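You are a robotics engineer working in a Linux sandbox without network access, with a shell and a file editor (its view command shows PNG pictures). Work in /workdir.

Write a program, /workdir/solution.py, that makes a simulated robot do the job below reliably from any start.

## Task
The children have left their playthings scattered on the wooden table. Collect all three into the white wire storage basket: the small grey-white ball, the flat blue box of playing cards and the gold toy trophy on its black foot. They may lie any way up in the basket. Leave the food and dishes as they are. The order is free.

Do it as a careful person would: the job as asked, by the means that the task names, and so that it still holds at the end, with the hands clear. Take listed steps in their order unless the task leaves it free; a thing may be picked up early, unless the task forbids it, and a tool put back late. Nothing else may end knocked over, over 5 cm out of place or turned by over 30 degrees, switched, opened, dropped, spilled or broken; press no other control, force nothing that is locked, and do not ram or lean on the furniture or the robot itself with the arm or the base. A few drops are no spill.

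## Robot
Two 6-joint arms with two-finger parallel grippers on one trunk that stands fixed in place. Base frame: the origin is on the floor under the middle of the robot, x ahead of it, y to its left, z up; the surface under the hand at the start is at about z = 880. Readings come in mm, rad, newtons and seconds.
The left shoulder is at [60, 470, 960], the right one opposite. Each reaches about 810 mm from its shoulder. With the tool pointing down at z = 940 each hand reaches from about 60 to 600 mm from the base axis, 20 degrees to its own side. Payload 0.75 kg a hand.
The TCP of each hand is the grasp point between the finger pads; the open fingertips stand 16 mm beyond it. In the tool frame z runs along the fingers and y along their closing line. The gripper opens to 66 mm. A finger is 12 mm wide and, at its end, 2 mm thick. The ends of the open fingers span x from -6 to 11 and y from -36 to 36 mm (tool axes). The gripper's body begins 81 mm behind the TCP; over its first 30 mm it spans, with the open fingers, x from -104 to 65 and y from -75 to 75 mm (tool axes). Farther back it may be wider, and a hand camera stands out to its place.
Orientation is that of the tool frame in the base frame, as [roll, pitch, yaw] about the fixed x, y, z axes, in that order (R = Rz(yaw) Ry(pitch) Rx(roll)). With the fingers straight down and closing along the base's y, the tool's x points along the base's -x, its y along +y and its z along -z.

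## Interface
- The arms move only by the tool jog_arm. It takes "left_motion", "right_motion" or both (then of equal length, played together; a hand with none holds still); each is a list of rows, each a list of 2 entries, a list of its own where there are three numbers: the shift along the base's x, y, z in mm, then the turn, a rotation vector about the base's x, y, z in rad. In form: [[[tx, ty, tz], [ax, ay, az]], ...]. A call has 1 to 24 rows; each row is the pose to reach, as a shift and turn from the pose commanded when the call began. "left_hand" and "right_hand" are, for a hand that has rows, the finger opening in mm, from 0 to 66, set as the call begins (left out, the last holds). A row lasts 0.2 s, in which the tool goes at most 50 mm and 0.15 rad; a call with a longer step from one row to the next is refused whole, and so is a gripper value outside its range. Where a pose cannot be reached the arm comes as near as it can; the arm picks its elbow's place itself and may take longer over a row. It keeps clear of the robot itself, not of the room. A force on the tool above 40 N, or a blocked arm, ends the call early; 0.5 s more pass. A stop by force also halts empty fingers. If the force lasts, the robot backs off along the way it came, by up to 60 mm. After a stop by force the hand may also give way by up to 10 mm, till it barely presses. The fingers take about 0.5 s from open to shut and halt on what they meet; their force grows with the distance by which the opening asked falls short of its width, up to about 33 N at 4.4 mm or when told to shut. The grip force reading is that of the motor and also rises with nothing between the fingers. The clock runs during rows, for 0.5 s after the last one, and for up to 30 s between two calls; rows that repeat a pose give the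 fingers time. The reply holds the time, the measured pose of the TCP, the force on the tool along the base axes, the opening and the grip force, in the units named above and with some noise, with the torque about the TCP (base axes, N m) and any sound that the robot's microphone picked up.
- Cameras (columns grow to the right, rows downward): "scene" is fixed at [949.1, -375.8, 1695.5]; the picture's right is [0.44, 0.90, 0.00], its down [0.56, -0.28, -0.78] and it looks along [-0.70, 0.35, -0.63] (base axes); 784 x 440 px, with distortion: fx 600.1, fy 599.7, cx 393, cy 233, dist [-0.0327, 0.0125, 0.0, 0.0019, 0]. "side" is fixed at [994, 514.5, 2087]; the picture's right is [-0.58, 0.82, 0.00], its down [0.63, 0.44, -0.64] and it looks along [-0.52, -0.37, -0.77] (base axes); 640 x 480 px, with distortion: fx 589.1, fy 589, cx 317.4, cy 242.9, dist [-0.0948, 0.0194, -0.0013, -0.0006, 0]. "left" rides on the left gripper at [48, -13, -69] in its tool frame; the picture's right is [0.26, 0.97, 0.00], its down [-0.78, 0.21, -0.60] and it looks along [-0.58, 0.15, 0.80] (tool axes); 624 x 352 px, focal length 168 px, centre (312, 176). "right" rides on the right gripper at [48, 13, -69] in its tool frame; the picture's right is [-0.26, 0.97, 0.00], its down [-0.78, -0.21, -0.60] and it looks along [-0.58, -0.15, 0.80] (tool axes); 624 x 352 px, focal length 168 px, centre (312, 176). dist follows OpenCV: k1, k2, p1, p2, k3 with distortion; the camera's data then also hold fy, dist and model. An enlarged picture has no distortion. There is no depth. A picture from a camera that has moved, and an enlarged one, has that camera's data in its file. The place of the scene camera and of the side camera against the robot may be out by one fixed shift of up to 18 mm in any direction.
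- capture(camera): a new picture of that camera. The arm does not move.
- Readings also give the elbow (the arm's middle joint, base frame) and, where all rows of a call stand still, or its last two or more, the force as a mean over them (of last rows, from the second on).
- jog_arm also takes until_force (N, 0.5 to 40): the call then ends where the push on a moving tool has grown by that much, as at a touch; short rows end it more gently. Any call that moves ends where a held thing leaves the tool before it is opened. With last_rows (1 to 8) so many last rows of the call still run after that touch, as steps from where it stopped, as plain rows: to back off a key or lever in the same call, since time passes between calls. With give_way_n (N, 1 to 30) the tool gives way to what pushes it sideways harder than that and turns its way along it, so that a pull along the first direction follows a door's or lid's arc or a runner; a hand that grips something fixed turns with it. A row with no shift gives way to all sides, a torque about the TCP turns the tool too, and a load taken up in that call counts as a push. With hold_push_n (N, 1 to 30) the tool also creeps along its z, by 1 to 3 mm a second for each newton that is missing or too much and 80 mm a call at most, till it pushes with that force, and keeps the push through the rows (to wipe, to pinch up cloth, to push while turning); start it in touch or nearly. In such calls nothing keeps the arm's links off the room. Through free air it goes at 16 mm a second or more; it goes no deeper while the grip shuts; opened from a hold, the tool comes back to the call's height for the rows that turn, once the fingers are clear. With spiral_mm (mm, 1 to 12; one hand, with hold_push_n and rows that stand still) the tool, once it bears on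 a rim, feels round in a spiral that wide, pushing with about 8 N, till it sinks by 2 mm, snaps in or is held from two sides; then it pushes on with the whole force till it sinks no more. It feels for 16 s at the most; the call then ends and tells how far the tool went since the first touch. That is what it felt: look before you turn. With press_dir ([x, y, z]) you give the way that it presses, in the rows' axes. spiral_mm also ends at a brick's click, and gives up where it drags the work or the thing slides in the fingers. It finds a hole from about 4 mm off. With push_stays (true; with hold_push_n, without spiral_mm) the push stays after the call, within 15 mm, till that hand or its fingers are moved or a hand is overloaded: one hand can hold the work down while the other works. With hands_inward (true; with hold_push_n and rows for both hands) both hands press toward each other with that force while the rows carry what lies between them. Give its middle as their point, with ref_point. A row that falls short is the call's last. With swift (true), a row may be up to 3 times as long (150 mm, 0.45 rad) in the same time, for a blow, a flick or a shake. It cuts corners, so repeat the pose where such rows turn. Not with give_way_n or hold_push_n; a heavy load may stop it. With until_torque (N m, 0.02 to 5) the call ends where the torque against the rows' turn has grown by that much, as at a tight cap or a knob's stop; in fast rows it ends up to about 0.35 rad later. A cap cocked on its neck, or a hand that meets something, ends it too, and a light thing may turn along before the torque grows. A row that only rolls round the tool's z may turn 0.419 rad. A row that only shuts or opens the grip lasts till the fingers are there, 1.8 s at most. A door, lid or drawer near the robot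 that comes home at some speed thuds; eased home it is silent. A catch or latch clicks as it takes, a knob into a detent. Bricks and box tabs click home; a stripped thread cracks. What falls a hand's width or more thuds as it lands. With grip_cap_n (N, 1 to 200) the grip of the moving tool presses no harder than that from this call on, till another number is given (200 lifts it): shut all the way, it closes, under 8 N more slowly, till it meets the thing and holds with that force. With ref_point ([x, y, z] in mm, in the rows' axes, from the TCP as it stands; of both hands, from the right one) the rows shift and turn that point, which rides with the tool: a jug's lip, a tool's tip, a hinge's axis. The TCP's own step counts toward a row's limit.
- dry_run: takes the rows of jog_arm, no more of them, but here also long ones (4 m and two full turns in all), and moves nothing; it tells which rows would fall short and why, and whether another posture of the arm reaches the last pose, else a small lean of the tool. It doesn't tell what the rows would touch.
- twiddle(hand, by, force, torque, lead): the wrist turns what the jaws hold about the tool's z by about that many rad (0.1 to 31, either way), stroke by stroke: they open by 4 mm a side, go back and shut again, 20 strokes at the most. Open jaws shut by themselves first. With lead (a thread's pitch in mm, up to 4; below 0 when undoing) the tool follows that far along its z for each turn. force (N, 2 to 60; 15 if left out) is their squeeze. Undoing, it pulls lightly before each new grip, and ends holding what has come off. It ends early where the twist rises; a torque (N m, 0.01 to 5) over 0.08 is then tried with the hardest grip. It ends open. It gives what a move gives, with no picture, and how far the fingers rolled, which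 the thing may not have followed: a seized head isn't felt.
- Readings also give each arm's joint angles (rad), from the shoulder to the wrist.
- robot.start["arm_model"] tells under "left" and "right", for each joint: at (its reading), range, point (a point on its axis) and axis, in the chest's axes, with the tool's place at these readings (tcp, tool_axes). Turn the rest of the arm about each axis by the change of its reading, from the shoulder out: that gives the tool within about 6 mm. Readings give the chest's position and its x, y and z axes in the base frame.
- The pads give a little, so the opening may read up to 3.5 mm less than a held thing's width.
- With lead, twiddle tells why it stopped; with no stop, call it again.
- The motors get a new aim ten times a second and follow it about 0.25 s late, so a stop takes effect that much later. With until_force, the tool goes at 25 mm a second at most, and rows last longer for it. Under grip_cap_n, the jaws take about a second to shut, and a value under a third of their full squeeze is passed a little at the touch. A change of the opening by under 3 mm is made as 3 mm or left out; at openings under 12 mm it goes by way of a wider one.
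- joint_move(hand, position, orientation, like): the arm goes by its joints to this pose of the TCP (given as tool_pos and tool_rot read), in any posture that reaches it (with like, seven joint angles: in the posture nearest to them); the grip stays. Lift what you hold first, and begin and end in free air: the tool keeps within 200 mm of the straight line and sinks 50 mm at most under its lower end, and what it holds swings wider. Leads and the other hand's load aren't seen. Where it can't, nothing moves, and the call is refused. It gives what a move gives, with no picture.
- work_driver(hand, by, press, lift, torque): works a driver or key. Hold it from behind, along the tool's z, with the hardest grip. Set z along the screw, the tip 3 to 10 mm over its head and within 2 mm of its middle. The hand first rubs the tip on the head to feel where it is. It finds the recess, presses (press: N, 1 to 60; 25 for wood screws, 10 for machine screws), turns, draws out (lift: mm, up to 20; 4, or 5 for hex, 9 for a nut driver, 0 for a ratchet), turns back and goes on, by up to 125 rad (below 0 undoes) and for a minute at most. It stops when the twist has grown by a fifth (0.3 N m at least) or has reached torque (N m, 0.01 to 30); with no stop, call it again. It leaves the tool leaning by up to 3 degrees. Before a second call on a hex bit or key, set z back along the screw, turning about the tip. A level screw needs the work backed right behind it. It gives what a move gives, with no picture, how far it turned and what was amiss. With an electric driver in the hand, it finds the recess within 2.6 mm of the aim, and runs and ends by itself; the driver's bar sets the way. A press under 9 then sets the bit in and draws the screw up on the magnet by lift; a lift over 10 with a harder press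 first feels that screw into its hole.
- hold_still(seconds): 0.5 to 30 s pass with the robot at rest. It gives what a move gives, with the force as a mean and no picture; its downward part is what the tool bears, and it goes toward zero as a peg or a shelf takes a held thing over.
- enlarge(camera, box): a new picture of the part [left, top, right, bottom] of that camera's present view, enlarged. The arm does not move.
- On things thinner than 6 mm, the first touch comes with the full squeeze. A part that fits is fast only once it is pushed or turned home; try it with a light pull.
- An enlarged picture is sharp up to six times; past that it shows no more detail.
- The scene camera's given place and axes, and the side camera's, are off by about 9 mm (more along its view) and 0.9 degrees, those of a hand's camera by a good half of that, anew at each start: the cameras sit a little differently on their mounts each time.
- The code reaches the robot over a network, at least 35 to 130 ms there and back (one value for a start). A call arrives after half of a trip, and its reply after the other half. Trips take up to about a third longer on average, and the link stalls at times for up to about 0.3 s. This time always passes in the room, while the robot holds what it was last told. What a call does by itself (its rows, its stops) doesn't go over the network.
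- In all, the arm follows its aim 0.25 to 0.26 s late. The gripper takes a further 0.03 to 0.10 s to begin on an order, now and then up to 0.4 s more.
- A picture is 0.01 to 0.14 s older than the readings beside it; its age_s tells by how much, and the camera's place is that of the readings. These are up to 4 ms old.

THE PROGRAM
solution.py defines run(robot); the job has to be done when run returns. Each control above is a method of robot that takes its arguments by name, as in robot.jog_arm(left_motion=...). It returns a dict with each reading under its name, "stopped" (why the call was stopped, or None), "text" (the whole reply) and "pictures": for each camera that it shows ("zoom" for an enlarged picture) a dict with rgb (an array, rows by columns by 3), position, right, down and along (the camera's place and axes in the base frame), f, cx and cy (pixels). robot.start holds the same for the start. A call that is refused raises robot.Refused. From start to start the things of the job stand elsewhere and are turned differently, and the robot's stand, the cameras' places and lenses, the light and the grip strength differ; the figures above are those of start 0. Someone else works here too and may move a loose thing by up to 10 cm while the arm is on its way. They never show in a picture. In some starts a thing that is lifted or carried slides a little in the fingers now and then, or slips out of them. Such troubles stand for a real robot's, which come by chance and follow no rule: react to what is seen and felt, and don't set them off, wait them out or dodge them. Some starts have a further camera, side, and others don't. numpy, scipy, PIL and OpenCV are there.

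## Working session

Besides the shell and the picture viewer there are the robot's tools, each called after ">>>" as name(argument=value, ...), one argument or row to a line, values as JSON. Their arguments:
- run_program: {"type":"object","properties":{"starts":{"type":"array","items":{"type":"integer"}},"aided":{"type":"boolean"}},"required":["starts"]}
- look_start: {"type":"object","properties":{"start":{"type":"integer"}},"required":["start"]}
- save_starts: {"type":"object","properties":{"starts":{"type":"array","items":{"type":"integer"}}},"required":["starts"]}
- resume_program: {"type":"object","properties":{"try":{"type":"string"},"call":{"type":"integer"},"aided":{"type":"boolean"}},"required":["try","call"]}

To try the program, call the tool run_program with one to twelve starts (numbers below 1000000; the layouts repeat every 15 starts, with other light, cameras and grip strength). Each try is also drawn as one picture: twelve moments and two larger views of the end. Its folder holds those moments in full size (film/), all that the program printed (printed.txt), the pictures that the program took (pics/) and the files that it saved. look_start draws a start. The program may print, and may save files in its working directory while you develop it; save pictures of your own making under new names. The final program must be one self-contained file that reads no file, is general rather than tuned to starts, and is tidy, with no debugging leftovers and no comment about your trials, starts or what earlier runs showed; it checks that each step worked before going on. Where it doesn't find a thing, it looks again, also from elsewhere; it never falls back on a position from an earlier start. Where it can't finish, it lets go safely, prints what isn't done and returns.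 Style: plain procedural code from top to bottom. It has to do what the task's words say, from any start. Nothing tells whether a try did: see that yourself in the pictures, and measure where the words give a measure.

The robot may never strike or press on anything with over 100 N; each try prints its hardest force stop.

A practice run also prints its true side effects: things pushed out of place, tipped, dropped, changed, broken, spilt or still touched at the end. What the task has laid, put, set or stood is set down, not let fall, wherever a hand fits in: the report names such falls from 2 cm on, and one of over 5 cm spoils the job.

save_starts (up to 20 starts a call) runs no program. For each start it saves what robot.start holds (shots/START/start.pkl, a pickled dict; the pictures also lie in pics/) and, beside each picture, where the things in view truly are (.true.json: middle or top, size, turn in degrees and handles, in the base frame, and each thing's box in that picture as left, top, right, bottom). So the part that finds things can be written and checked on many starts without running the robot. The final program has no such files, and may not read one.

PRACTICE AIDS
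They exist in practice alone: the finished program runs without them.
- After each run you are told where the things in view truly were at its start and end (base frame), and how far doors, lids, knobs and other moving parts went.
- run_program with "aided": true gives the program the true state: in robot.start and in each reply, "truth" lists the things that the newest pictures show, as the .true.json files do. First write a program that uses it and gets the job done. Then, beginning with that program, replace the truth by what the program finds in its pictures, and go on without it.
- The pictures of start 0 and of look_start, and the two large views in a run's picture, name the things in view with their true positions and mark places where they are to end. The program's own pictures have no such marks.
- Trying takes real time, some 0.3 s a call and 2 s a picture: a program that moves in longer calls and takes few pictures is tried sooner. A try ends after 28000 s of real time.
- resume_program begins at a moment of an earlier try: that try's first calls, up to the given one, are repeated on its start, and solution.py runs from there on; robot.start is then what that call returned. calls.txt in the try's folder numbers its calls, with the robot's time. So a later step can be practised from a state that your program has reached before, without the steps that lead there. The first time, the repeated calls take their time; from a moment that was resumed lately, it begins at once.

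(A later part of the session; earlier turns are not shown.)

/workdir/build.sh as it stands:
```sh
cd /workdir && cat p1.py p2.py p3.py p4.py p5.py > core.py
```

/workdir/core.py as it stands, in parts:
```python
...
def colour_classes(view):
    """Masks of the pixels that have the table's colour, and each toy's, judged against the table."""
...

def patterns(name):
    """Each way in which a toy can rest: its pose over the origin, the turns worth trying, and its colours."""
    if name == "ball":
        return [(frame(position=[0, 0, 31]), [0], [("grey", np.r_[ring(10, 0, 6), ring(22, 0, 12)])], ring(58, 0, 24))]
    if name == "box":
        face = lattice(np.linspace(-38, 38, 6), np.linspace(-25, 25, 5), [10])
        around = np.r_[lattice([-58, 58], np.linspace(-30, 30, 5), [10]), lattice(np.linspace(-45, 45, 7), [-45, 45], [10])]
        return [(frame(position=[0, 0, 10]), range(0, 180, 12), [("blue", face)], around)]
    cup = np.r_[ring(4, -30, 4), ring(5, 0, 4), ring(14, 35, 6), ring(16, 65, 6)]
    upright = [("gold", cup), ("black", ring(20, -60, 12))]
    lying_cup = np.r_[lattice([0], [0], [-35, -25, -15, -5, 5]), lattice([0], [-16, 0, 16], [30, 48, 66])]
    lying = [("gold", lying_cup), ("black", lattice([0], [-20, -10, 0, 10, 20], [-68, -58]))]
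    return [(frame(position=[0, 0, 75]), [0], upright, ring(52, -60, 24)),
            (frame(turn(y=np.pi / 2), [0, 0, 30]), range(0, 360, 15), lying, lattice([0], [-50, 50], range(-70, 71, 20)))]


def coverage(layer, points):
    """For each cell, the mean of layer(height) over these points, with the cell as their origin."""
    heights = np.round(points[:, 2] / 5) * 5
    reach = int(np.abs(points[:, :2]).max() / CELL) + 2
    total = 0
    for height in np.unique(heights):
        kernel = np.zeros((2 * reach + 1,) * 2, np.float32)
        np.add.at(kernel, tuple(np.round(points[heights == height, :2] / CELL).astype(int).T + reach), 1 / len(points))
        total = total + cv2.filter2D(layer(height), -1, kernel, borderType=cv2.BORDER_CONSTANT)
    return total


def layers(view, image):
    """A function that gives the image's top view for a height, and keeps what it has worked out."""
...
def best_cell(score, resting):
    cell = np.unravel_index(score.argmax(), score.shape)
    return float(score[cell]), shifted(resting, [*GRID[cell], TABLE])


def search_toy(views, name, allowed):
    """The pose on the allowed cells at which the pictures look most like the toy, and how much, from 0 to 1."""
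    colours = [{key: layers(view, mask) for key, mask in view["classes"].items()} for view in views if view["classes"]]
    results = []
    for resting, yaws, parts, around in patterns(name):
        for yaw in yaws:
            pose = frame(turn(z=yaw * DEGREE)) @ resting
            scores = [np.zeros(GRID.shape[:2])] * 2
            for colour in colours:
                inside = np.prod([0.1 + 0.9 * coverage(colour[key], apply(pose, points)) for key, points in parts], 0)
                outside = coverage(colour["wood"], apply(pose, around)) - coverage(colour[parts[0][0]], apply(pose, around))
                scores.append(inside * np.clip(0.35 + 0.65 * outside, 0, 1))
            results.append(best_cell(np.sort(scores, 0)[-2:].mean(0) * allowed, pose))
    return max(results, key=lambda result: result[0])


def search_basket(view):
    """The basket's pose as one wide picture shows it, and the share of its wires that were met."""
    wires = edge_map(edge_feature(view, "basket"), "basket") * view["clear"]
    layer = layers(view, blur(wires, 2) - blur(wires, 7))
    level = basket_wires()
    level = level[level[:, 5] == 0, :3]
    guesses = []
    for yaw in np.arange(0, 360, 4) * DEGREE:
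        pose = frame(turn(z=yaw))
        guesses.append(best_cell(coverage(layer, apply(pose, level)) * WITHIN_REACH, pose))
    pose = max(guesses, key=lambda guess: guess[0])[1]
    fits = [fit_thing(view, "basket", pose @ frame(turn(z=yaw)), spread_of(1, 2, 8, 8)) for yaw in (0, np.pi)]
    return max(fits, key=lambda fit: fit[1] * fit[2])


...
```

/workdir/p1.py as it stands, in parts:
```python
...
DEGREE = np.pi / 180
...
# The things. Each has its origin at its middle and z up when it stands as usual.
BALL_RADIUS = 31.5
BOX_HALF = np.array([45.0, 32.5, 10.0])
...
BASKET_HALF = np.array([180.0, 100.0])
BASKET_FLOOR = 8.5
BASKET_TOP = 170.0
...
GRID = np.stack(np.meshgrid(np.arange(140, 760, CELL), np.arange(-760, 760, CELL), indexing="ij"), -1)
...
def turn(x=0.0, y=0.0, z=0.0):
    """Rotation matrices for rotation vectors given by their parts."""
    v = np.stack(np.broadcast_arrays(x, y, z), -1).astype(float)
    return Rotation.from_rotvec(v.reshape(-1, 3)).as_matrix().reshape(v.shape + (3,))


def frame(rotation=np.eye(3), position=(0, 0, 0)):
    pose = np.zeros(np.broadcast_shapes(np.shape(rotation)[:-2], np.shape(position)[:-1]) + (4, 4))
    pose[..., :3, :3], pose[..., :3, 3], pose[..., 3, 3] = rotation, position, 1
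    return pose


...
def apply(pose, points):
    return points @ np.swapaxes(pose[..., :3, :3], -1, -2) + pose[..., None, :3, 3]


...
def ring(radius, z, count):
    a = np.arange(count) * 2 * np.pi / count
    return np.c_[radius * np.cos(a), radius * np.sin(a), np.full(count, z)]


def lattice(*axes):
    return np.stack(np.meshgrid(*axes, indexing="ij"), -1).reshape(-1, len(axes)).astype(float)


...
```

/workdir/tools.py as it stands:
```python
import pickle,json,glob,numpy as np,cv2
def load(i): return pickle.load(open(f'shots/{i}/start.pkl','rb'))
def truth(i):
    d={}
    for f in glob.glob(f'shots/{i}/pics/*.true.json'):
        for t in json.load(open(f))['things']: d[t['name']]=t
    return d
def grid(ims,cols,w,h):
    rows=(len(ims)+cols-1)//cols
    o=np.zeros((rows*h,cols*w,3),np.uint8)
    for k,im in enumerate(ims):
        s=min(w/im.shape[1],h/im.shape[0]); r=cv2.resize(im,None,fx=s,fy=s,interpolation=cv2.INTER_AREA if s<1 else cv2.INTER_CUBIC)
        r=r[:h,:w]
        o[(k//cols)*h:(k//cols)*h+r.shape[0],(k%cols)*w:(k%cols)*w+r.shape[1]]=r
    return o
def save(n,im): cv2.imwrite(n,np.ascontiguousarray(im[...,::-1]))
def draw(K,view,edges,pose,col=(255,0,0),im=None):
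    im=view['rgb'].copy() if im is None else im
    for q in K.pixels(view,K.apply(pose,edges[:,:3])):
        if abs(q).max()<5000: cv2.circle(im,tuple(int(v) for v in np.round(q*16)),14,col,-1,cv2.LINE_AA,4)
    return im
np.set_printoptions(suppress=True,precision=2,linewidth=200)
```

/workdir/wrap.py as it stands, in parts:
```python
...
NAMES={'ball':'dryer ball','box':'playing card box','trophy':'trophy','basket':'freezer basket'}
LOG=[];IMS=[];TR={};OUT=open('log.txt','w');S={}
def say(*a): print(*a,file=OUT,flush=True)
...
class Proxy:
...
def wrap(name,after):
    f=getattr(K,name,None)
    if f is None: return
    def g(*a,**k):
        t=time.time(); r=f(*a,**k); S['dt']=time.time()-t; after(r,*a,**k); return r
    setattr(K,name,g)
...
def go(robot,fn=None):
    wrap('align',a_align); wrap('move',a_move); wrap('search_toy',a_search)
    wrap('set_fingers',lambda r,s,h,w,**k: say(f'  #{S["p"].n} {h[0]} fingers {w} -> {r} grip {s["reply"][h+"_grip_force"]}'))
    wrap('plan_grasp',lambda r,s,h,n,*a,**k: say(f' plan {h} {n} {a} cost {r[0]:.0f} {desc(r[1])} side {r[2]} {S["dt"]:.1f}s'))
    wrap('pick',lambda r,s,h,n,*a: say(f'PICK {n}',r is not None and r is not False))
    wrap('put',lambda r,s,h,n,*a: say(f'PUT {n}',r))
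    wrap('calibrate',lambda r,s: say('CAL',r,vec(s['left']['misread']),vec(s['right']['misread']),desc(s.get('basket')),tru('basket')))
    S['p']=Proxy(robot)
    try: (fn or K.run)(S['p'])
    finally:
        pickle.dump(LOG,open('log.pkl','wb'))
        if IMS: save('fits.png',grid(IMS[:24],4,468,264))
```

```bash
cd /workdir && cut -c1-170 runs/010_start9/log.txt | sed -n '/CAL/,$p'
```

```text
CAL True [ 3.  -1.7 -1.6  2.1 -0.5 -1.2] [ 1.5  1.4 -1.6  2.9 -2.9  3.2] (366,70,880 y-82 t-0) [true [364.0, 67.0, 965.0] y-171.0 t0]
 search box 0.85 (356,396,890 y36 t-0) [true [354.0, 395.0, 890.0] y-56.0 t0]
 search trophy 0.46 (496,448,955 y-0 t-0) [true [487.0, 458.0, 955.0] y116.0 t0]
 search ball 0.77 (572,316,911 y-0 t-0) [true [484.0, -246.0, 911.0] y131.0 t0]
 plan left box (False,) cost 1 (355,395,900 y36 t10) side 1 0.1s
  fit box q0.79 seen1.00 d[ 0.1 -0.2 -3.4  7.4  7.   0.9] (363,403,891 y33 t-0) [true [354.0, 395.0, 890.0] y-56.0 t0]
  #21 l mv (358,408,936 y33 t10) e[-0.3  0.3 -0.3] F[ 0. -2.  6.] w66.0 
  fit box q0.90 seen0.93 d[ 0.2 -0.3 -0.5 -6.4 -4.2 -2.2] (357,399,889 y32 t-1) [true [354.0, 395.0, 890.0] y-56.0 t0]
  #23 l mv (352,404,934 y32 t10) e[ 0.5  0.5 -0.5] F[1. 1. 6.] w66.0 
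  fit box q1.00 seen1.00 d[ 0.2 -0.3 -0.3  0.5 -0.1 -0.3] (358,399,888 y32 t-1) [true [354.0, 395.0, 890.0] y-56.0 t0]
  #26 l mv (360,391,898 y32 t11) e[-1.   0.3  0.4] F[0. 2. 9.] w66.0 
  #27 l fingers 0 -> 62.9 grip 30.9
PICK box True
  #28 l mv (359,391,924 y32 t11) e[-0.7 -0.6  0.4] F[  1.  -0. -10.] w62.9 
  #30 l mv (368,72,1089 y-67 t11) e[ 0.8 -1.5 -3.2] F[-12.  17. -11.] w62.9 
  #31 l mv (368,72,924 y-67 t11) e[-0.8  0.  -0.4] F[ 2. -2.  6.] w62.9 
  #32 l mv (368,72,909 y-67 t11) e[-0.1 -0.6 -1.6] F[ 2. -1.  5.] w62.9 
  #33 l fingers 66 -> 66.0 grip 0.1
  #34 l mv (368,72,934 y-67 t11) e[ 0.3 -1.5  3.5] F[ 2. -2. -7.] w66.0 
  #35 l mv (368,72,1089 y-67 t11) e[-1.1 -0.6 -1.7] F[-13.  18. -12.] w66.0 
PUT box True
 search box 0.66 (372,68,890 y108 t-0) [true [367.0, 67.0, 896.0] y-154.0 t0]
 search trophy 0.47 (496,448,955 y-0 t-0) [true [487.0, 458.0, 955.0] y116.0 t0]
 search ball 0.77 (572,316,911 y-0 t-0) [true [484.0, -246.0, 911.0] y131.0 t0]
 plan left trophy (False,) cost 2 (496,448,1012 y-0 t20) side 1 0.2s
  fit trophy q0.78 seen1.00 d[ 0.2 -0.5 -0.  -7.9 10.4  1.5] (488,458,956 y0 t-1) [true [487.0, 458.0, 955.0] y116.0 t0]
  #43 l mv (488,458,1065 y0 t21) e[-1.6  0.4 -2. ] F[1. 0. 7.] w66.0 
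  fit trophy q0.94 seen0.91 d[ 0.  -0.1  0.   0.1 -0.2 -0.5] (488,458,956 y0 t-1) [true [487.0, 458.0, 955.0] y116.0 t0]
  #48 l mv (488,458,1013 y0 t21) e[-0.2 -0.7  1.2] F[2. 1. 6.] w66.0 
  #49 l fingers 0 -> 56.6 grip 31.6
PICK trophy True
  #50 l mv (487,457,1039 y-0 t21) e[-0.4  0.  -3.4] F[  2.  -3. -11.] w56.6 
  #52 l mv (355,160,1200 y-37 t21) e[ 0.7 -1.9 -0.8] F[-11.  14. -19.] w56.6 
  #53 l mv (355,160,1035 y-37 t21) e[-2.1  0.6  1. ] F[-0. -2.  5.] w56.6 
  #54 l mv (355,160,1021 y-37 t21) e[-0.8 -0.6  0.8] F[-3.  3. -1.] w56.6 
  #55 l fingers 66 -> 66.0 grip 0.1
  #56 l mv (355,160,1046 y-37 t21) e[0.3 0.6 2.1] F[ 0. -1. -8.] w66.0 
  #57 l mv (355,160,1200 y-37 t21) e[ 1.2 -1.  -0.2] F[-11.  12. -15.] w66.0 
PUT trophy True
 search box 0.50 (364,72,890 y120 t-0) [true [367.0, 67.0, 896.0] y-154.0 t0]
 search trophy 0.44 (356,156,955 y-0 t-0) [true [349.0, 157.0, 961.0] y80.0 t0]
 search ball 0.77 (572,320,911 y-0 t-0) [true [484.0, -246.0, 911.0] y131.0 t0]
 plan left ball (False,) cost inf None side None 5.7s
PICK ball False
  #63 l fingers 66 -> 66.0 grip 0.2
 search box 0.50 (364,76,890 y120 t-0) [true [367.0, 67.0, 896.0] y-154.0 t0]
 search trophy 0.46 (268,-188,910 y90 t90) [true [349.0, 157.0, 961.0] y80.0 t0]
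 search ball 0.76 (572,316,911 y-0 t-0) [true [484.0, -246.0, 911.0] y131.0 t0]
```

View /workdir/runs/010_start9/fits.png

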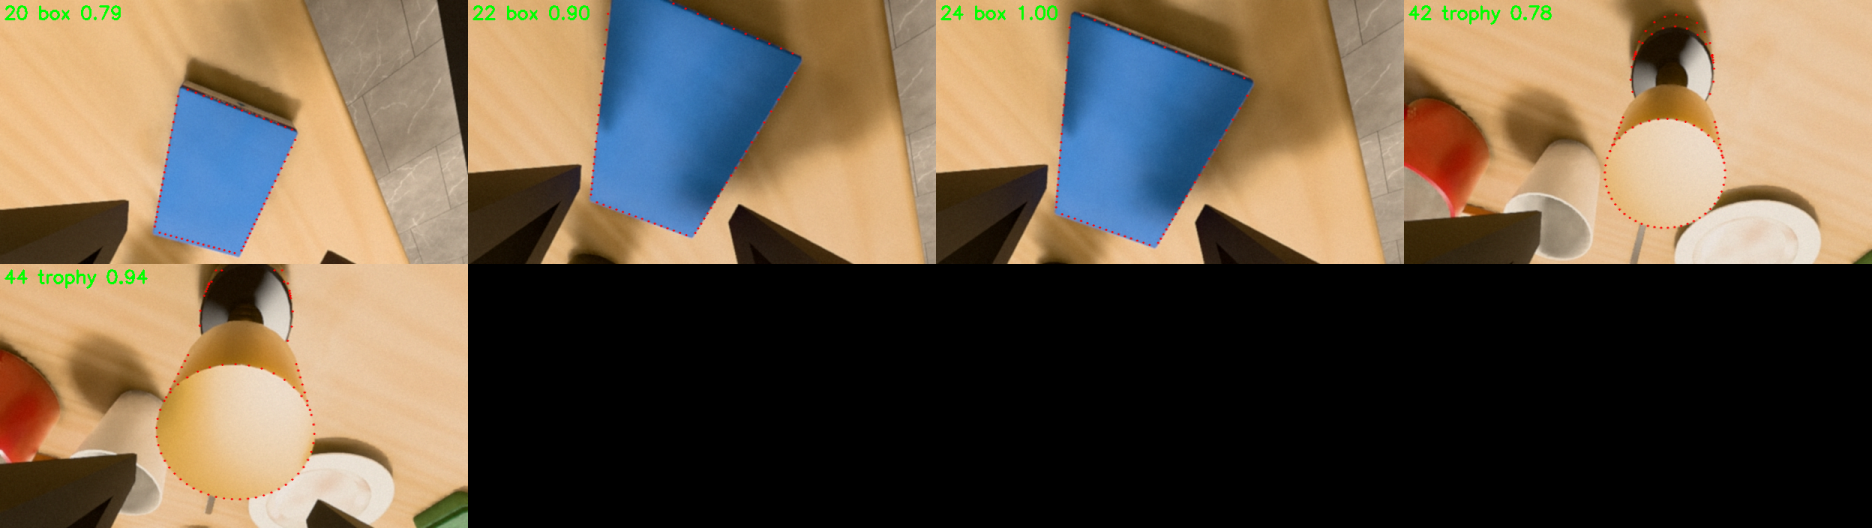

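```bash
cd /workdir && sed -i 's/^BASKET_FLOOR = 8.5/BASKET_FLOOR = 6.5/' p1.py && python3 - <<'E'
s=open('wrap.py').read()
s=s.replace("    S['p']=Proxy(robot)","""    if CHEAT:
        f=K.search_toy
        def g(views,name,*a):
            r=f(views,name,*a); t=TR[NAMES[name]]
            if np.linalg.norm(r[1][:2,3]-t['centre'][:2])>25: say('  CHEAT',name); r=(1,K.frame(K.turn(z=np.radians(t['yaw']+90)),t['centre']))
            return r
        K.search_toy=g
    S['p']=Proxy(robot)""").replace("LOG=[];","CHEAT=False;LOG=[];")
open('wrap.py','w').write(s)
E
cat > solution.py <<'E'
import sys; sys.path.insert(0,'/workdir')
import wrap; wrap.CHEAT=True
def run(robot): wrap.go(robot)
E
sh build.sh
```

```text
(no output)
```

>>> run_program(
  starts=[0,2,3,4,6,13],
  aided=true,
)

```text
start 0: the program ran to its end; ended at 137 s after 76 calls; force stops 0; side effects: none; picture: runs/011_start0/film.png
truly, at the start (base frame, mm): dryer ball middle [342.0, -303.0, 911.0], turned 163.0 degrees; freezer basket middle [378.0, 46.0, 965.0], turned 6.0 degrees; playing card box middle [376.0, 403.0, 890.0], turned -6.0 degrees; trophy middle [481.0, 332.0, 955.0], turned -136.0 degrees; coffee cup middle [600.0, 390.0, 928.0], turned 90.0 degrees; kitchen scale tare button middle [604.0, -525.0, 899.0], slid to -0.0 (shut 0.0, open 2.0); table spoon middle [640.0, 480.0, 882.0], turned 95.0 degrees; red mug middle [598.0, 263.0, 926.0], turned -90.0 degrees
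truly, at the end (base frame, mm): dryer ball middle [343.0, -304.0, 911.0], turned 163.0 degrees; freezer basket middle [378.0, 46.0, 965.0], turned 6.0 degrees; playing card box middle [373.0, 54.0, 896.0], turned 5.0 degrees; trophy middle [366.0, 155.0, 961.0], turned 155.0 degrees; coffee cup middle [600.0, 390.0, 928.0], turned 90.0 degrees; red mug middle [598.0, 263.0, 926.0], turned -90.0 degrees; kitchen scale tare button middle [604.0, -525.0, 899.0], slid to -0.0 (shut 0.0, open 2.0); mixing bowl middle [630.0, -250.0, 918.0], turned 90.0 degrees
truly, parts that move: kitchen scale tare button slides from 0 (shut) to 2 (open) mm: -0 at the start, -0 to -0 on the way, -0 at the end

start 2: the program ran to its end; ended at 124 s after 69 calls; force stops 0; side effects: none; picture: runs/011_start2/film.png
truly, at the start (base frame, mm): dryer ball middle [358.0, -269.0, 911.0], turned 68.0 degrees; freezer basket middle [405.0, 50.0, 965.0], turned -180.0 degrees; playing card box middle [362.0, 332.0, 890.0], turned -64.0 degrees; trophy middle [428.0, 481.0, 955.0], turned 152.0 degrees; kitchen scale tare button middle [604.0, -525.0, 899.0], slid to -0.0 (shut 0.0, open 2.0)
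truly, at the end (base frame, mm): dryer ball middle [361.0, -362.0, 911.0], turned 61.0 degrees; freezer basket middle [405.0, 50.0, 965.0], turned -180.0 degrees; playing card box middle [411.0, 72.0, 896.0], turned 1.0 degrees; trophy middle [409.0, 158.0, 961.0], turned 92.0 degrees; coffee cup middle [600.0, 390.0, 928.0], turned 90.0 degrees; red mug middle [598.0, 263.0, 926.0], turned -90.0 degrees; kitchen scale tare button middle [604.0, -525.0, 899.0], slid to -0.0 (shut 0.0, open 2.0)
truly, parts that move: kitchen scale tare button slides from 0 (shut) to 2 (open) mm: -0 at the start, -0 to -0 on the way, -0 at the end

start 3: the program ran to its end; ended at 92 s after 61 calls; force stops 0; side effects: none; picture: runs/011_start3/film.png
truly, at the start (base frame, mm): dryer ball middle [385.0, -481.0, 911.0], turned -27.0 degrees; freezer basket middle [374.0, -84.0, 965.0], turned -168.0 degrees; playing card box middle [314.0, 364.0, 890.0], turned 23.0 degrees; trophy middle [428.0, 340.0, 955.0], turned 45.0 degrees; coffee cup middle [600.0, 290.0, 928.0], turned 90.0 degrees; mixing bowl middle [630.0, -350.0, 918.0], turned 90.0 degrees; table spoon middle [640.0, 380.0, 882.0], turned 95.0 degrees; used plate middle [640.0, 510.0, 891.0], turned 90.0 degrees
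truly, at the end (base frame, mm): dryer ball middle [385.0, -480.0, 911.0], turned -26.0 degrees; freezer basket middle [374.0, -84.0, 965.0], turned -168.0 degrees; playing card box middle [339.0, 433.0, 890.0], turned 17.0 degrees; trophy middle [357.0, 16.0, 961.0], turned 11.0 degrees; coffee cup middle [600.0, 290.0, 928.0], turned 90.0 degrees; mixing bowl middle [630.0, -350.0, 918.0], turned 90.0 degrees; table spoon middle [640.0, 380.0, 882.0], turned 95.0 degrees
truly, parts that move: kitchen scale tare button slides from 0 (shut) to 2 (open) mm: -0 at the start, -0 to -0 on the way, -0 at the end

start 4: the program ran to its end; ended at 125 s after 74 calls; force stops 0; side effects: none; picture: runs/011_start4/film.png
truly, at the start (base frame, mm): dryer ball middle [345.0, -416.0, 911.0], turned -79.0 degrees; freezer basket middle [369.0, -41.0, 965.0], turned 9.0 degrees; playing card box middle [322.0, 262.0, 890.0], turned -108.0 degrees; trophy middle [452.0, 333.0, 955.0], turned -44.0 degrees; coffee cup middle [600.0, 340.0, 928.0], turned 90.0 degrees; kitchen scale tare button middle [604.0, -575.0, 899.0], slid to -0.0 (shut 0.0, open 2.0); table spoon middle [640.0, 430.0, 882.0], turned 95.0 degrees; used plate middle [640.0, 560.0, 891.0], turned 90.0 degrees; mixing bowl middle [630.0, -300.0, 918.0], turned 90.0 degrees
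truly, at the end (base frame, mm): dryer ball middle [345.0, -416.0, 911.0], turned -79.0 degrees; freezer basket middle [367.0, -41.0, 965.0], turned 9.0 degrees; playing card box middle [348.0, 90.0, 896.0], turned -171.0 degrees; trophy middle [347.0, 48.0, 927.0], turned 173.0 degrees; coffee cup middle [600.0, 340.0, 928.0], turned 90.0 degrees; mixing bowl middle [630.0, -300.0, 918.0], turned 90.0 degrees; table spoon middle [640.0, 430.0, 882.0], turned 95.0 degrees; red mug middle [598.0, 213.0, 926.0], turned -90.0 degrees
truly, parts that move: kitchen scale tare button slides from 0 (shut) to 2 (open) mm: -0 at the start, -0 to -0 on the way, -0 at the end
/workdir/wrap.py:13: RuntimeWarning: invalid value encountered in arcsin
  def desc(T): return 'None' if T is None else f"({T[0,3]:.0f},{T[1,3]:.0f},{T[2,3]:.0f} y{np.degrees(K.heading(T)):.0f} t{np.degrees(np.arcsin(-T[2,0])):.0f})"

start 6: the program ran to its end; ended at 137 s after 78 calls; force stops 1, the hardest at 40 N; side effects: none; picture: runs/011_start6/film.png
truly, at the start (base frame, mm): dryer ball middle [350.0, -370.0, 911.0], turned -108.0 degrees; freezer basket middle [455.0, -50.0, 965.0], turned -180.0 degrees; playing card box middle [353.0, 322.0, 890.0], turned -180.0 degrees; trophy middle [428.0, 216.0, 955.0], turned 97.0 degrees
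truly, at the end (base frame, mm): dryer ball middle [349.0, -369.0, 911.0], turned -108.0 degrees; freezer basket middle [455.0, -50.0, 965.0], turned -180.0 degrees; playing card box middle [461.0, -46.0, 896.0], turned -180.0 degrees; trophy middle [504.0, 43.0, 961.0], turned 142.0 degrees; coffee cup middle [650.0, 290.0, 928.0], turned 90.0 degrees

start 13: the program ran to its end; ended at 124 s after 72 calls; force stops 0; side effects: none; picture: runs/011_start13/film.png
truly, at the start (base frame, mm): dryer ball middle [438.0, -217.0, 911.0], turned 42.0 degrees; freezer basket middle [405.0, 50.0, 965.0], turned -180.0 degrees; playing card box middle [367.0, 473.0, 890.0], turned 121.0 degrees; trophy middle [495.0, 314.0, 955.0], turned -172.0 degrees; coffee cup middle [600.0, 390.0, 928.0], turned 90.0 degrees; table spoon middle [640.0, 480.0, 882.0], turned 95.0 degrees; red mug middle [598.0, 263.0, 926.0], turned -90.0 degrees
truly, at the end (base frame, mm): dryer ball middle [440.0, -216.0, 911.0], turned 41.0 degrees; freezer basket middle [405.0, 50.0, 965.0], turned 180.0 degrees; playing card box middle [454.0, 265.0, 912.0], turned 82.0 degrees; trophy middle [401.0, 143.0, 961.0], turned -164.0 degrees; coffee cup middle [600.0, 390.0, 928.0], turned 90.0 degrees; red mug middle [598.0, 263.0, 926.0], turned -90.0 degrees; mixing bowl middle [630.0, -250.0, 918.0], turned 90.0 degrees
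truly, parts that move: kitchen scale tare button slides from 0 (shut) to 2 (open) mm: -0 at the start, -0 to -0 on the way, -0 at the end
```

```bash
cd /workdir && for i in 0 6; do echo == $i; cut -c1-150 runs/011_start$i/log.txt | sed -n '/plan right/,/PICK/p'; done; for i in 4 13; do echo == $i; cut -c1-190 runs/011_start$i/log.txt | sed -n '/plan left box/,/PUT box/p' | grep -v fit; done; grep -c CHEAT runs/011*/log.txt
```

```text
== 0
 plan right ball (False,) cost 12 (352,-300,911 y30 t10) side 1 9.2s
  fit ball q0.92 seen1.00 d[-0.  -0.  -0.  -9.8 -2.7  3.2] (342,-303,914 y-0 t-0) [true [342.0, -303.0, 911.0] y163.0 t0]
  #66 r mv (342,-303,972 y30 t10) e[-0.9 -0.6 -2.4] F[ 1. -1.  7.] w65.9 
  fit ball q0.88 seen1.00 d[-0.  -0.  -0.  -0.2  0.4  0.5] (342,-302,915 y-0 t-0) [true [342.0, -303.0, 911.0] y163.0 t0]
  #69 r mv (342,-302,915 y30 t10) e[ 0.4 -0.5 -0.5] F[1. 1. 7.] w65.9 
  #70 r fingers 0 -> 38.0 grip 29.3
PICK ball False
== 6
 plan right ball (False,) cost 5 (356,-372,911 y15 t-10) side 1 7.0s
  fit ball q0.85 seen1.00 d[-0.  -0.  -0.  -4.9  4.8  4.6] (351,-367,916 y-0 t-0) [true [350.0, -370.0, 911.0] y-108.0 t0]
  #67 r mv (351,-367,974 y15 t-10) e[-1.1 -1.  -0.8] F[ 3. -0.  6.] w65.9 
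  fit ball q0.87 seen1.00 d[ 0.  -0.  -0.  -0.4 -0.4  1. ] (351,-368,917 y-0 t-0) [true [350.0, -370.0, 911.0] y-108.0 t0]
  #71 r mv (351,-368,917 y15 t-10) e[-2.1 -0.2 -0.7] F[0. 1. 6.] w65.9 
  #72 r fingers 0 -> 37.8 grip 29.0
PICK ball False
== 4
 plan left box (False,) cost 2 (317,261,900 y-12 t20) side -1 1.0s
  #21 l mv (311,252,932 y-18 t19) e[-0.5  0.2  1.3] F[0. 0. 8.] w65.9 
  #25 l mv (316,268,896 y-17 t20) e[1.2 1.4 0.6] F[-0.  0. 11.] w65.9 
  #26 l fingers 0 -> 63.2 grip 27.0
PICK box True
  #27 l mv (317,269,922 y-17 t20) e[ 1.  -0.5 -0. ] F[  0.  -2. -11.] w63.2 
  #29 l mv (357,14,1088 y-81 t20) e[ 3.2  2.3 -0.7] F[-14.  21. -12.] w63.2 
  #30 l mv (363,-21,921 y-81 t20) e[ 0.3  0.8 -1.8] F[ 3. -1.  5.] w63.2 
  #31 l mv (363,-24,907 y-81 t20) e[-0.9 -0.9  3. ] F[1. 1. 8.] w63.2 
  #32 l fingers 66 -> 65.9 grip 0.1
  #33 l mv (363,-24,932 y-81 t20) e[-1.1 -3.1  5.6] F[ 0. -2. -8.] w65.9 
  #34 l mv (357,14,1088 y-81 t20) e[-0.6 -1.4  3.8] F[-1.  0. -9.] w65.9 
PUT box True
== 13
 plan left box (False,) cost 2 (370,470,900 y36 t20) side 1 0.8s
  #21 l mv (365,483,937 y30 t20) e[-0.3  3.3 -0.3] F[ 0. -1.  7.] w66.0 
  #23 l mv (363,480,934 y30 t20) e[-0.9 -1.8 -1. ] F[0. 0. 7.] w66.0 
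  #28 l mv (370,466,899 y30 t21) e[-0.3  0.3  0.2] F[-0. -0. 11.] w66.0 
  #29 l fingers 0 -> 63.2 grip 25.4
PICK box True
  #30 l mv (369,467,924 y30 t20) e[-0.8 -0.7 -0.9] F[  2.   1. -10.] w63.2 
   STOP 32 stopped in row 3 (left hand): the held thing left the tool; the commanded pose is now the measured one
  #32 l mv (411,71,1088 y-90 t20) e[-16.3 158.8  -1.2] F[-2.  2. -3.] w0.0 STOPPED
PUT box False
runs/011_start0/log.txt:0
runs/011_start13/log.txt:3
runs/011_start2/log.txt:0
runs/011_start3/log.txt:0
runs/011_start4/log.txt:2
runs/011_start6/log.txt:0
```

View /workdir/runs/011_start4/film.png

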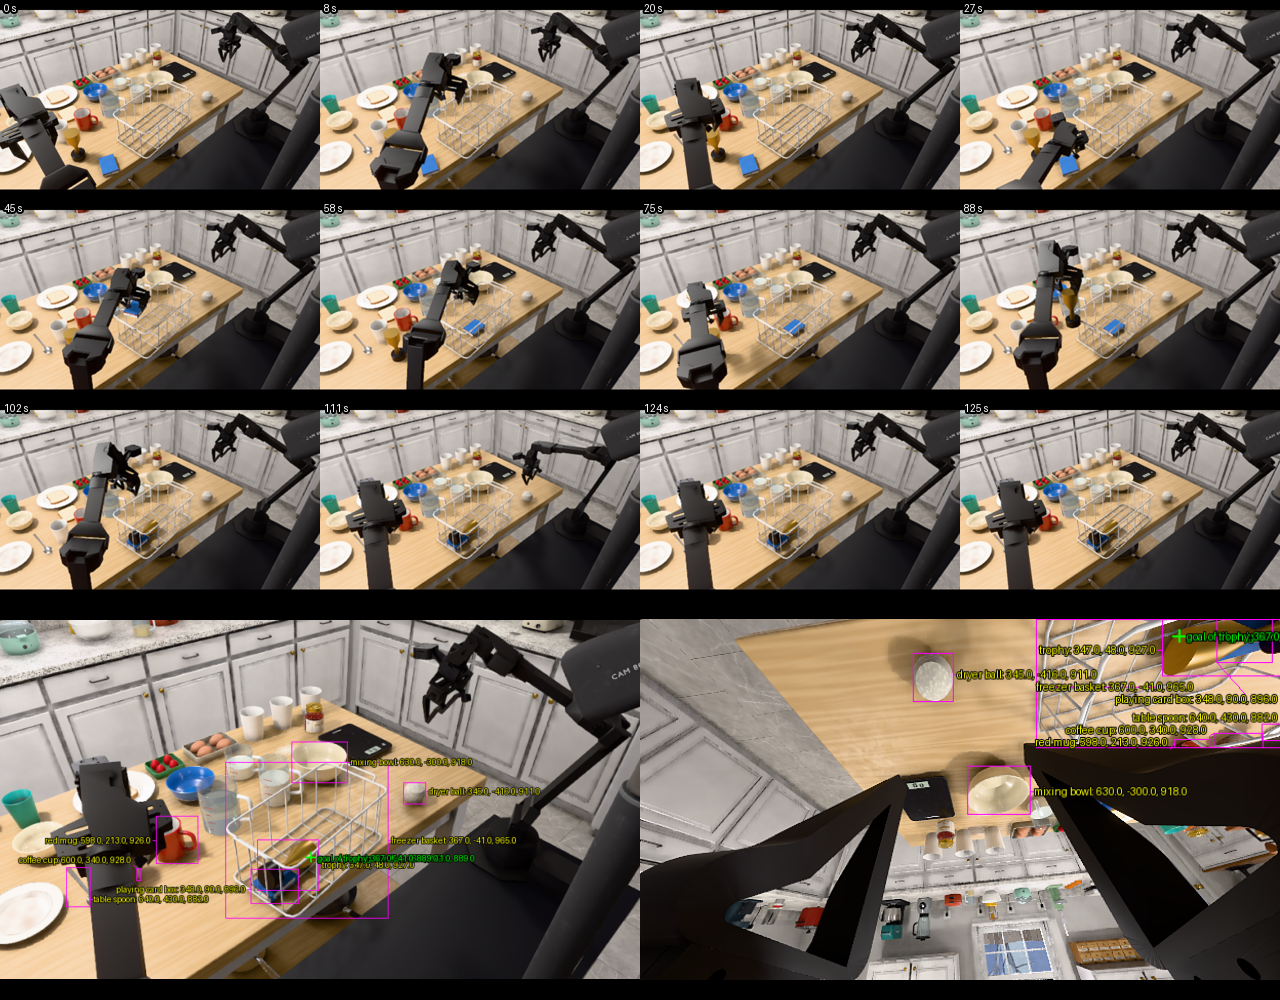

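```bash
cd /workdir && sed -n '/PUT box/,/PUT trophy/p' runs/011_start4/log.txt | cut -c1-150 | head -8; sed -n '/PICK trophy/,/PUT trophy/p' runs/011_start6/log.txt | cut -c1-170; ls runs/011_start13/pics | grep png | tr '\n' ' '
```

```text
PUT box True
 search box 0.51 (364,-24,890 y96 t-0) [true [363.0, -27.0, 896.0] y-172.0 t0]
 search trophy 0.74 (448,328,955 y-0 t-0) [true [452.0, 333.0, 955.0] y-44.0 t0]
 search ball 1.00 (352,-424,911 y-0 t-0) [true [345.0, -416.0, 911.0] y-79.0 t0]
 plan left trophy (False,) cost 6 (448,328,1012 y-15 t10) side 1 3.4s
  #40 l mv (430,333,1120 y-15 t10) e[ 0.4  4.1 -4.2] F[-14.   6. -10.] w65.9 
  fit trophy q0.94 seen1.00 d[-0.3 -0.5 -0.   1.9  4.7  1.5] (450,333,957 y-0 t-0) [true [452.0, 333.0, 955.0] y-44.0 t0]
  #42 l mv (449,333,1066 y-15 t11) e[-0.8  0.5  4. ] F[16. -7.  7.] w65.9 
PICK trophy True
  #52 l mv (429,215,1033 y-60 t29) e[ 0.9 -0.  -5.5] F[ -2.   0. -13.] w56.2 
  #54 l mv (366,74,1203 y-15 t39) e[ 0.9  1.9 -4.8] F[ -8.  15. -15.] w56.2 
  #55 l mv (496,40,1030 y-15 t30) e[ 1.5 -0.3 -3.8] F[-23.  26. -14.] w56.2 
  #56 l mv (505,37,1019 y-15 t29) e[-0.1  0.6 -0.4] F[-23.  27. -13.] w56.2 
  #57 l fingers 66 -> 65.9 grip 0.1
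  #58 l mv (505,37,1044 y-15 t29) e[0.1 1.7 4.5] F[-23.  26. -13.] w65.9 
  #59 l mv (366,74,1203 y-15 t39) e[-0.5  3.   0.6] F[ 2.  0. -8.] w65.9 
PUT trophy True
000_left.png 000_right.png 000_scene.png 000_side.png 001_scene.png 002_side.png 003_zoom.png 006_left.png 008_left.png 009_zoom.png 012_right.png 014_right.png 015_scene.png 016_side.png 017_scene.png 018_side.png 019_left.png 020_right.png 023_zoom.png 025_zoom.png 027_zoom.png 042_scene.png 043_side.png 044_left.png 045_right.png 048_zoom.png 050_zoom.png 070_scene.png 071_side.png 072_left.png 073_right.png 076_zoom.png 078_zoom.png 085_scene.png 086_side.png 087_left.png 088_right.png 
```

```bash
cd /workdir && sed -n '/PICK trophy/,/PUT trophy/p' runs/011_start4/log.txt | cut -c1-170; grep -B3 -A3 STOP runs/011_start6/log.txt | cut -c1-220; sed -n 50,62p runs/011_start4/calls.txt | cut -c1-120; python3 - <<'E'
from tools import *
ims=[cv2.imread(f'runs/011_start13/pics/{n}.png')[...,::-1] for n in('042_scene','044_left')]
save('tmp/a.png',grid(ims,2,784,440))
E
```

```text
PICK trophy True
  #49 l mv (452,334,1035 y-15 t10) e[ 0.1 -0.3  0.1] F[ 7. -3. -5.] w58.6 
  #51 l mv (341,113,1203 y-81 t20) e[ 1.6 -1.8 -4.7] F[-14.  15. -20.] w58.9 
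  #52 l mv (344,93,1033 y-80 t11) e[-3.3 -3.9  8. ] F[ 2. -5. 11.] w58.3 
  #53 l mv (344,92,1019 y-81 t10) e[-3.9 -5.4  8.4] F[  5. -12.  19.] w58.3 
  #54 l fingers 66 -> 65.9 grip 0.0
  #55 l mv (344,92,1044 y-81 t10) e[  4.1   0.9 -15.4] F[-4.  4. -7.] w65.9 
  #56 l mv (341,113,1203 y-81 t20) e[-1.3 -0.1 -6.1] F[-14.  13. -17.] w65.9 
PUT trophy True
  #31 l mv (459,-48,907 y-90 t29) e[ 0.1 -0.3 -0.3] F[-24.  26.  -4.] w62.8 
  #32 l fingers 66 -> 65.9 grip 0.0
  #33 l mv (459,-48,932 y-90 t29) e[-1.1 -0.5 -1.6] F[-20.  22.  -4.] w65.9 
   STOP 34 stopped in row 3 (left hand): the force on the tool passed its limit at 40 N (the readings are from after the stop); the commanded pose is now the mea
  #34 l mv (459,72,1089 y-90 t29) e[  -5.  -107.8 -142.1] F[-23.  24.  -6.] w65.9 STOPPED
PUT box False
  #35 l fingers 66 -> 65.9 grip 0.0
  #37 l mv (300,390,1190 y-9 t17) e[ -0.1  -5.2 -14.3] F[ 8. -6.  8.] w65.9 
50 87.8 s jog_arm
51 89.4 s jog_arm
52 92.6 s jog_arm
53 94.7 s jog_arm
54 96.8 s jog_arm
55 98.8 s jog_arm
56 101.6 s jog_arm
57 104.8 s jog_arm
58 104.9 s capture
59 105.1 s capture
60 105.2 s capture
61 105.4 s capture
62 110.6 s jog_arm
```

View /workdir/tmp/a.png

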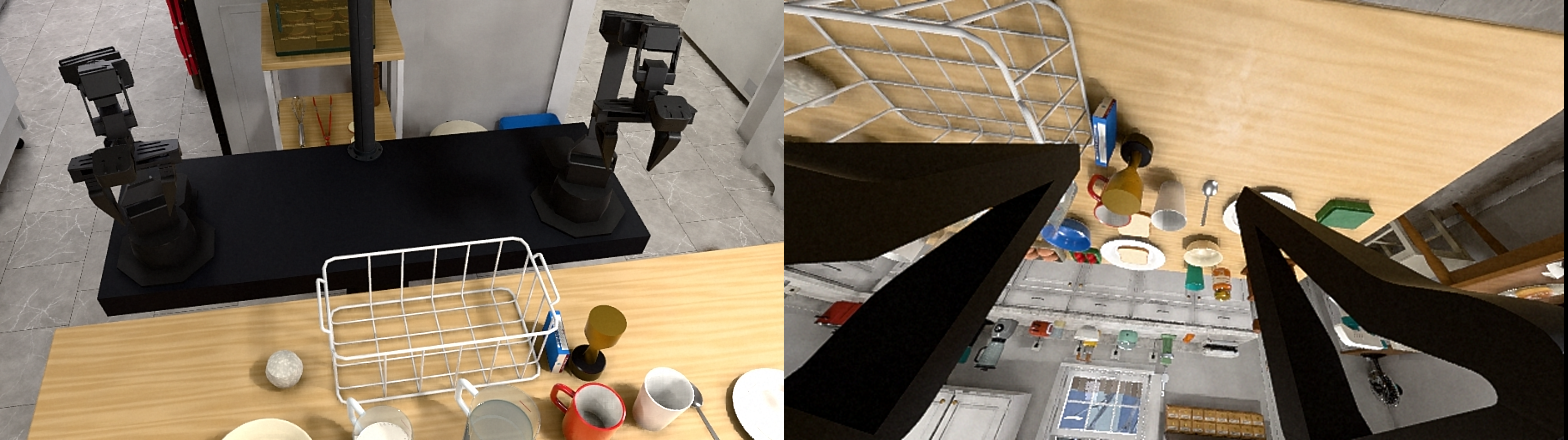

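```bash
cd /workdir
python3 - <<'E'
s=open('p2.py').read()
a=s.index('def patterns'); b=s.index('def coverage')
s=s[:a]+'''def patterns(name):
    """Each way in which a toy can rest: its pose over the origin, the turns worth trying, its colours, and points around it."""
    if name == "ball":
        return [(frame(position=[0, 0, 31]), [0], [("grey", np.r_[ring(10, 0, 6), ring(22, 0, 12)])], ring(58, 0, 24))]
    if name == "box":
        face = [("blue", lattice(np.linspace(-38, 38, 6), np.linspace(-25, 25, 5), [0]))]
        around = np.r_[lattice([-60, 60], np.linspace(-30, 30, 5), [0]), lattice(np.linspace(-45, 45, 7), [-48, 48], [0])]
        return [(frame(rotation, [0, 0, height]), range(0, 180, 12), face, around) for rotation, height in
                ((np.eye(3), BOX_HALF[2]), (turn(x=np.pi / 2), BOX_HALF[1]), (turn(y=np.pi / 2), BOX_HALF[0]))]
    cup = np.r_[ring(3, -25, 4), ring(5, 5, 4), ring(14, 35, 6), ring(16, 60, 6)]
    upright = [("gold", cup), ("black", ring(20, -62, 12))]
    lying_cup = np.r_[lattice([0], [0], [-35, -25, -15, -5, 5]), lattice([0], [-16, 0, 16], [30, 48, 66])]
    lying = [("gold", lying_cup), ("black", lattice([0], [-20, -10, 0, 10, 20], [-68, -58]))]
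    return [(frame(position=[0, 0, 75]), [0], upright, ring(56, -60, 24)),
            (frame(turn(y=np.pi / 2), [0, 0, 30]), range(0, 360, 15), lying, lattice([0], [-52, 52], range(-70, 71, 20)))]


'''+s[b:]
a=s.index('def search_toy'); b=s.index('def search_basket')
s=s[:a]+'''def search_toy(views, name, allowed):
    """The pose on the allowed cells at which the pictures look most like the toy, and a score of up to 1 a picture."""
    colours = [{key: layers(view, mask) for key, mask in view["classes"].items()} for view in views if view["classes"]]
    results = []
    for resting, yaws, parts, around in patterns(name):
        for yaw in yaws:
            pose = frame(turn(z=yaw * DEGREE)) @ resting
            score = np.zeros(GRID.shape[:2])
            for colour in colours:
                inside = np.prod([0.1 + 0.9 * coverage(colour[key], apply(pose, points)) for key, points in parts], 0)
                outside = coverage(colour["wood"], apply(pose, around)) - coverage(colour[parts[0][0]], apply(pose, around))
                score += inside * np.clip(0.35 + 0.65 * outside, 0, 1)
                score -= 0.6 * coverage(colour["wood"], apply(pose, parts[-1][1])) ** 2
            results.append(best_cell(score * allowed, pose))
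    return max(results, key=lambda result: result[0])


'''+s[b:]
open('p2.py','w').write(s)
E
sed -i 's/^BALL_RADIUS = 31.5/BALL_RADIUS = 32.3/' p1.py; sh build.sh
cat > tmp/t5.py <<'E'
import sys,time,glob; sys.path.insert(0,'/workdir')
from tools import *
import core as K
from multiprocessing import Pool
N={'ball':'dryer ball','box':'playing card box','trophy':'trophy'}
def job(f):
    cv2.setNumThreads(1); out=[]
    for k,e in enumerate(pickle.load(open(f,'rb'))):
        if e[0]!='search': continue
        views=[v for v in e[1] if not(NOSIDE and v['rgb'].shape[1]==640)]
        for v in views: v['classes']=K.colour_classes(v)
        o=f'{f[5:-8]}:{k:<3}'
        for n in N:
            t=e[2][N[n]]; d=np.linalg.norm(K.GRID-t['centre'][:2],axis=-1)
            a,P=K.search_toy(views,n,d<25); b,Q=K.search_toy(views,n,K.WITHIN_REACH&(d>(70 if n!='trophy' else 110)))
            o+=f' | {n} z{t["centre"][2]:.0f}/{P[2,3]:.0f} e{np.linalg.norm(P[:2,3]-t["centre"][:2]):2.0f} {a:.2f} vs {b:.2f}{"!" if b>a*.7 else " "}({Q[0,3]:.0f},{Q[1,3]:.0f},{Q[2,3]:.0f})'
        out.append(o)
    return '\n'.join(out)
NOSIDE=sys.argv[1]=='1'
if __name__=='__main__':
    with Pool(2) as p: print('\n'.join(p.map(job,sum([sorted(glob.glob(f'runs/{a}/log.pkl')) for a in sys.argv[2:]],[]))))
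E
time python3 tmp/t5.py 1 '010*' '011*'
```

```text
010_start9:12  | ball z911/911 e 7 1.67 vs 0.82 (576,308,911) | box z890/890 e 5 1.78 vs 0.21 (612,264,890) | trophy z955/955 e 4 0.91 vs 0.51 (568,-336,910)
010_start9:16  | ball z911/911 e 7 1.64 vs 0.85 (580,308,911) | box z896/890 e12 1.26 vs 0.26 (364,140,890) | trophy z955/955 e 4 0.91 vs 0.49 (564,-336,910)
010_start9:19  | ball z911/911 e 4 1.65 vs 0.82 (580,308,911) | box z896/890 e 9 0.93 vs 0.40 (352,136,890) | trophy z961/955 e 9 0.59 vs 0.47!(564,-336,910)
010_start9:20  | ball z911/911 e 2 1.64 vs 0.83 (576,308,911) | box z896/912 e20 0.93 vs 0.39 (352,136,890) | trophy z961/955 e 3 0.57 vs 0.46!(564,-336,910)
011_start0:12  | ball z911/911 e10 1.94 vs 1.10 (564,468,911) | box z890/890 e 3 1.40 vs 0.23 (392,472,890) | trophy z955/955 e 6 1.52 vs 0.65 (572,-348,910)
011_start0:16  | ball z911/911 e10 1.95 vs 1.09 (560,468,911) | box z896/890 e10 1.47 vs 0.32 (368,124,890) | trophy z955/955 e 6 1.53 vs 0.60 (568,-348,910)
011_start0:19  | ball z911/911 e10 1.94 vs 1.18 (560,460,911) | box z896/912 e 7 1.14 vs 0.46 (372,124,890) | trophy z961/955 e 4 0.99 vs 0.63 (568,-348,910)
011_start0:22  | ball z911/911 e 9 1.92 vs 1.18 (560,460,911) | box z896/890 e10 1.13 vs 0.45 (368,124,890) | trophy z961/955 e 4 0.96 vs 0.61 (568,-348,910)
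011_start13:12  | ball z911/911 e 8 2.05 vs 0.83 (584,312,911) | box z890/890 e 7 1.85 vs 0.21 (452,-216,925) | trophy z955/955 e 7 1.51 vs 0.60 (416,408,910)
011_start13:16  | ball z911/911 e10 2.13 vs 0.83 (584,312,911) | box z912/912 e 2 0.71 vs 0.21 (444,-216,925) | trophy z955/955 e 9 1.23 vs 0.50 (576,-340,910)
011_start13:19  | ball z911/911 e 6 2.16 vs 0.86 (484,244,911) | box z912/912 e 2 0.72 vs 0.23 (420,140,925) | trophy z961/955 e 9 1.09 vs 0.54 (296,176,910)
011_start13:22  | ball z911/911 e 8 2.11 vs 0.83 (568,464,911) | box z912/912 e 2 0.73 vs 0.24 (428,140,925) | trophy z961/955 e 9 1.11 vs 0.54 (296,176,910)
011_start2:12  | ball z911/911 e 4 2.04 vs 0.84 (368,-144,911) | box z890/890 e 4 1.99 vs 0.20 (368,-268,925) | trophy z955/955 e13 1.07 vs 0.59 (320,536,910)
011_start2:15  | ball z911/911 e 7 2.04 vs 0.88 (368,-144,911) | box z896/890 e 5 1.36 vs 0.31 (416,144,890) | trophy z955/955 e13 1.11 vs 0.59 (312,536,910)
011_start2:18  | ball z911/911 e 4 2.04 vs 0.77 (356,-148,911) | box z896/890 e 5 1.21 vs 0.48 (416,144,890) | trophy z961/955 e11 0.93 vs 0.59 (296,168,910)
011_start2:21  | ball z911/911 e 7 2.04 vs 0.73 (356,-148,911) | box z896/890 e 5 1.21 vs 0.47 (420,144,890) | trophy z961/955 e11 0.91 vs 0.59 (296,168,910)
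011_start3:12  | ball z911/911 e 8 2.04 vs 1.11 (436,-92,911) | box z890/890 e 7 1.52 vs 0.33 (364,312,925) | trophy z955/955 e 8 1.28 vs 0.54 (572,-440,910)
011_start3:15  | ball z911/911 e 8 2.04 vs 1.14 (436,-92,911) | box z890/890 e 6 1.30 vs 0.20 (384,-480,925) | trophy z955/955 e 6 1.25 vs 0.57 (568,-444,910)
011_start3:18  | ball z911/911 e 8 2.04 vs 0.96 (436,-92,911) | box z890/890 e 9 1.85 vs 0.20 (388,-484,925) | trophy z961/955 e 7 1.52 vs 0.51 (568,-452,910)
011_start3:21  | ball z911/911 e 8 2.04 vs 1.08 (436,-92,911) | box z890/890 e 9 1.78 vs 0.20 (388,-480,925) | trophy z961/955 e 8 1.55 vs 0.54 (568,-440,910)
011_start4:12  | ball z911/911 e11 2.04 vs 0.88 (592,500,911) | box z890/890 e 3 1.68 vs 0.38 (252,280,925) | trophy z955/955 e16 1.52 vs 0.50 (580,320,910)
011_start4:15  | ball z911/911 e11 2.04 vs 0.87 (604,500,911) | box z896/912 e11 1.08 vs 0.34 (372,-100,890) | trophy z955/955 e13 1.41 vs 0.45 (604,272,910)
011_start4:18  | ball z911/911 e11 2.04 vs 0.84 (380,-220,911) | box z896/890 e22 0.42 vs 0.25 (300,144,925) | trophy z927/910 e18 0.60 vs 0.41 (564,-392,910)
011_start4:21  | ball z911/911 e11 2.04 vs 0.82 (616,500,911) | box z896/890 e22 0.44 vs 0.25 (300,144,925) | trophy z927/910 e13 0.66 vs 0.41 (564,-396,910)
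011_start6:12  | ball z911/911 e 6 1.63 vs 1.00 (384,-220,911) | box z890/890 e 7 0.97 vs 0.23 (308,376,925) | trophy z955/955 e 9 0.79 vs 0.49 (292,176,910)
011_start6:16  | ball z911/911 e 6 1.64 vs 0.99 (380,-196,911) | box z896/890 e10 1.35 vs 0.34 (464,-116,890) | trophy z955/955 e14 0.72 vs 0.50 (288,176,910)
011_start6:20  | ball z911/911 e 6 1.64 vs 0.98 (380,-196,911) | box z896/890 e 7 1.22 vs 0.37 (464,-116,890) | trophy z961/955 e16 0.41 vs 0.50!(292,180,910)
011_start6:23  | ball z911/911 e 7 1.59 vs 0.97 (380,-200,911) | box z896/890 e10 1.20 vs 0.37 (464,-116,890) | trophy z961/955 e17 0.39 vs 0.50!(288,176,910)
real	4m59.444s
user	8m33.492s
sys	0m1.176s
```

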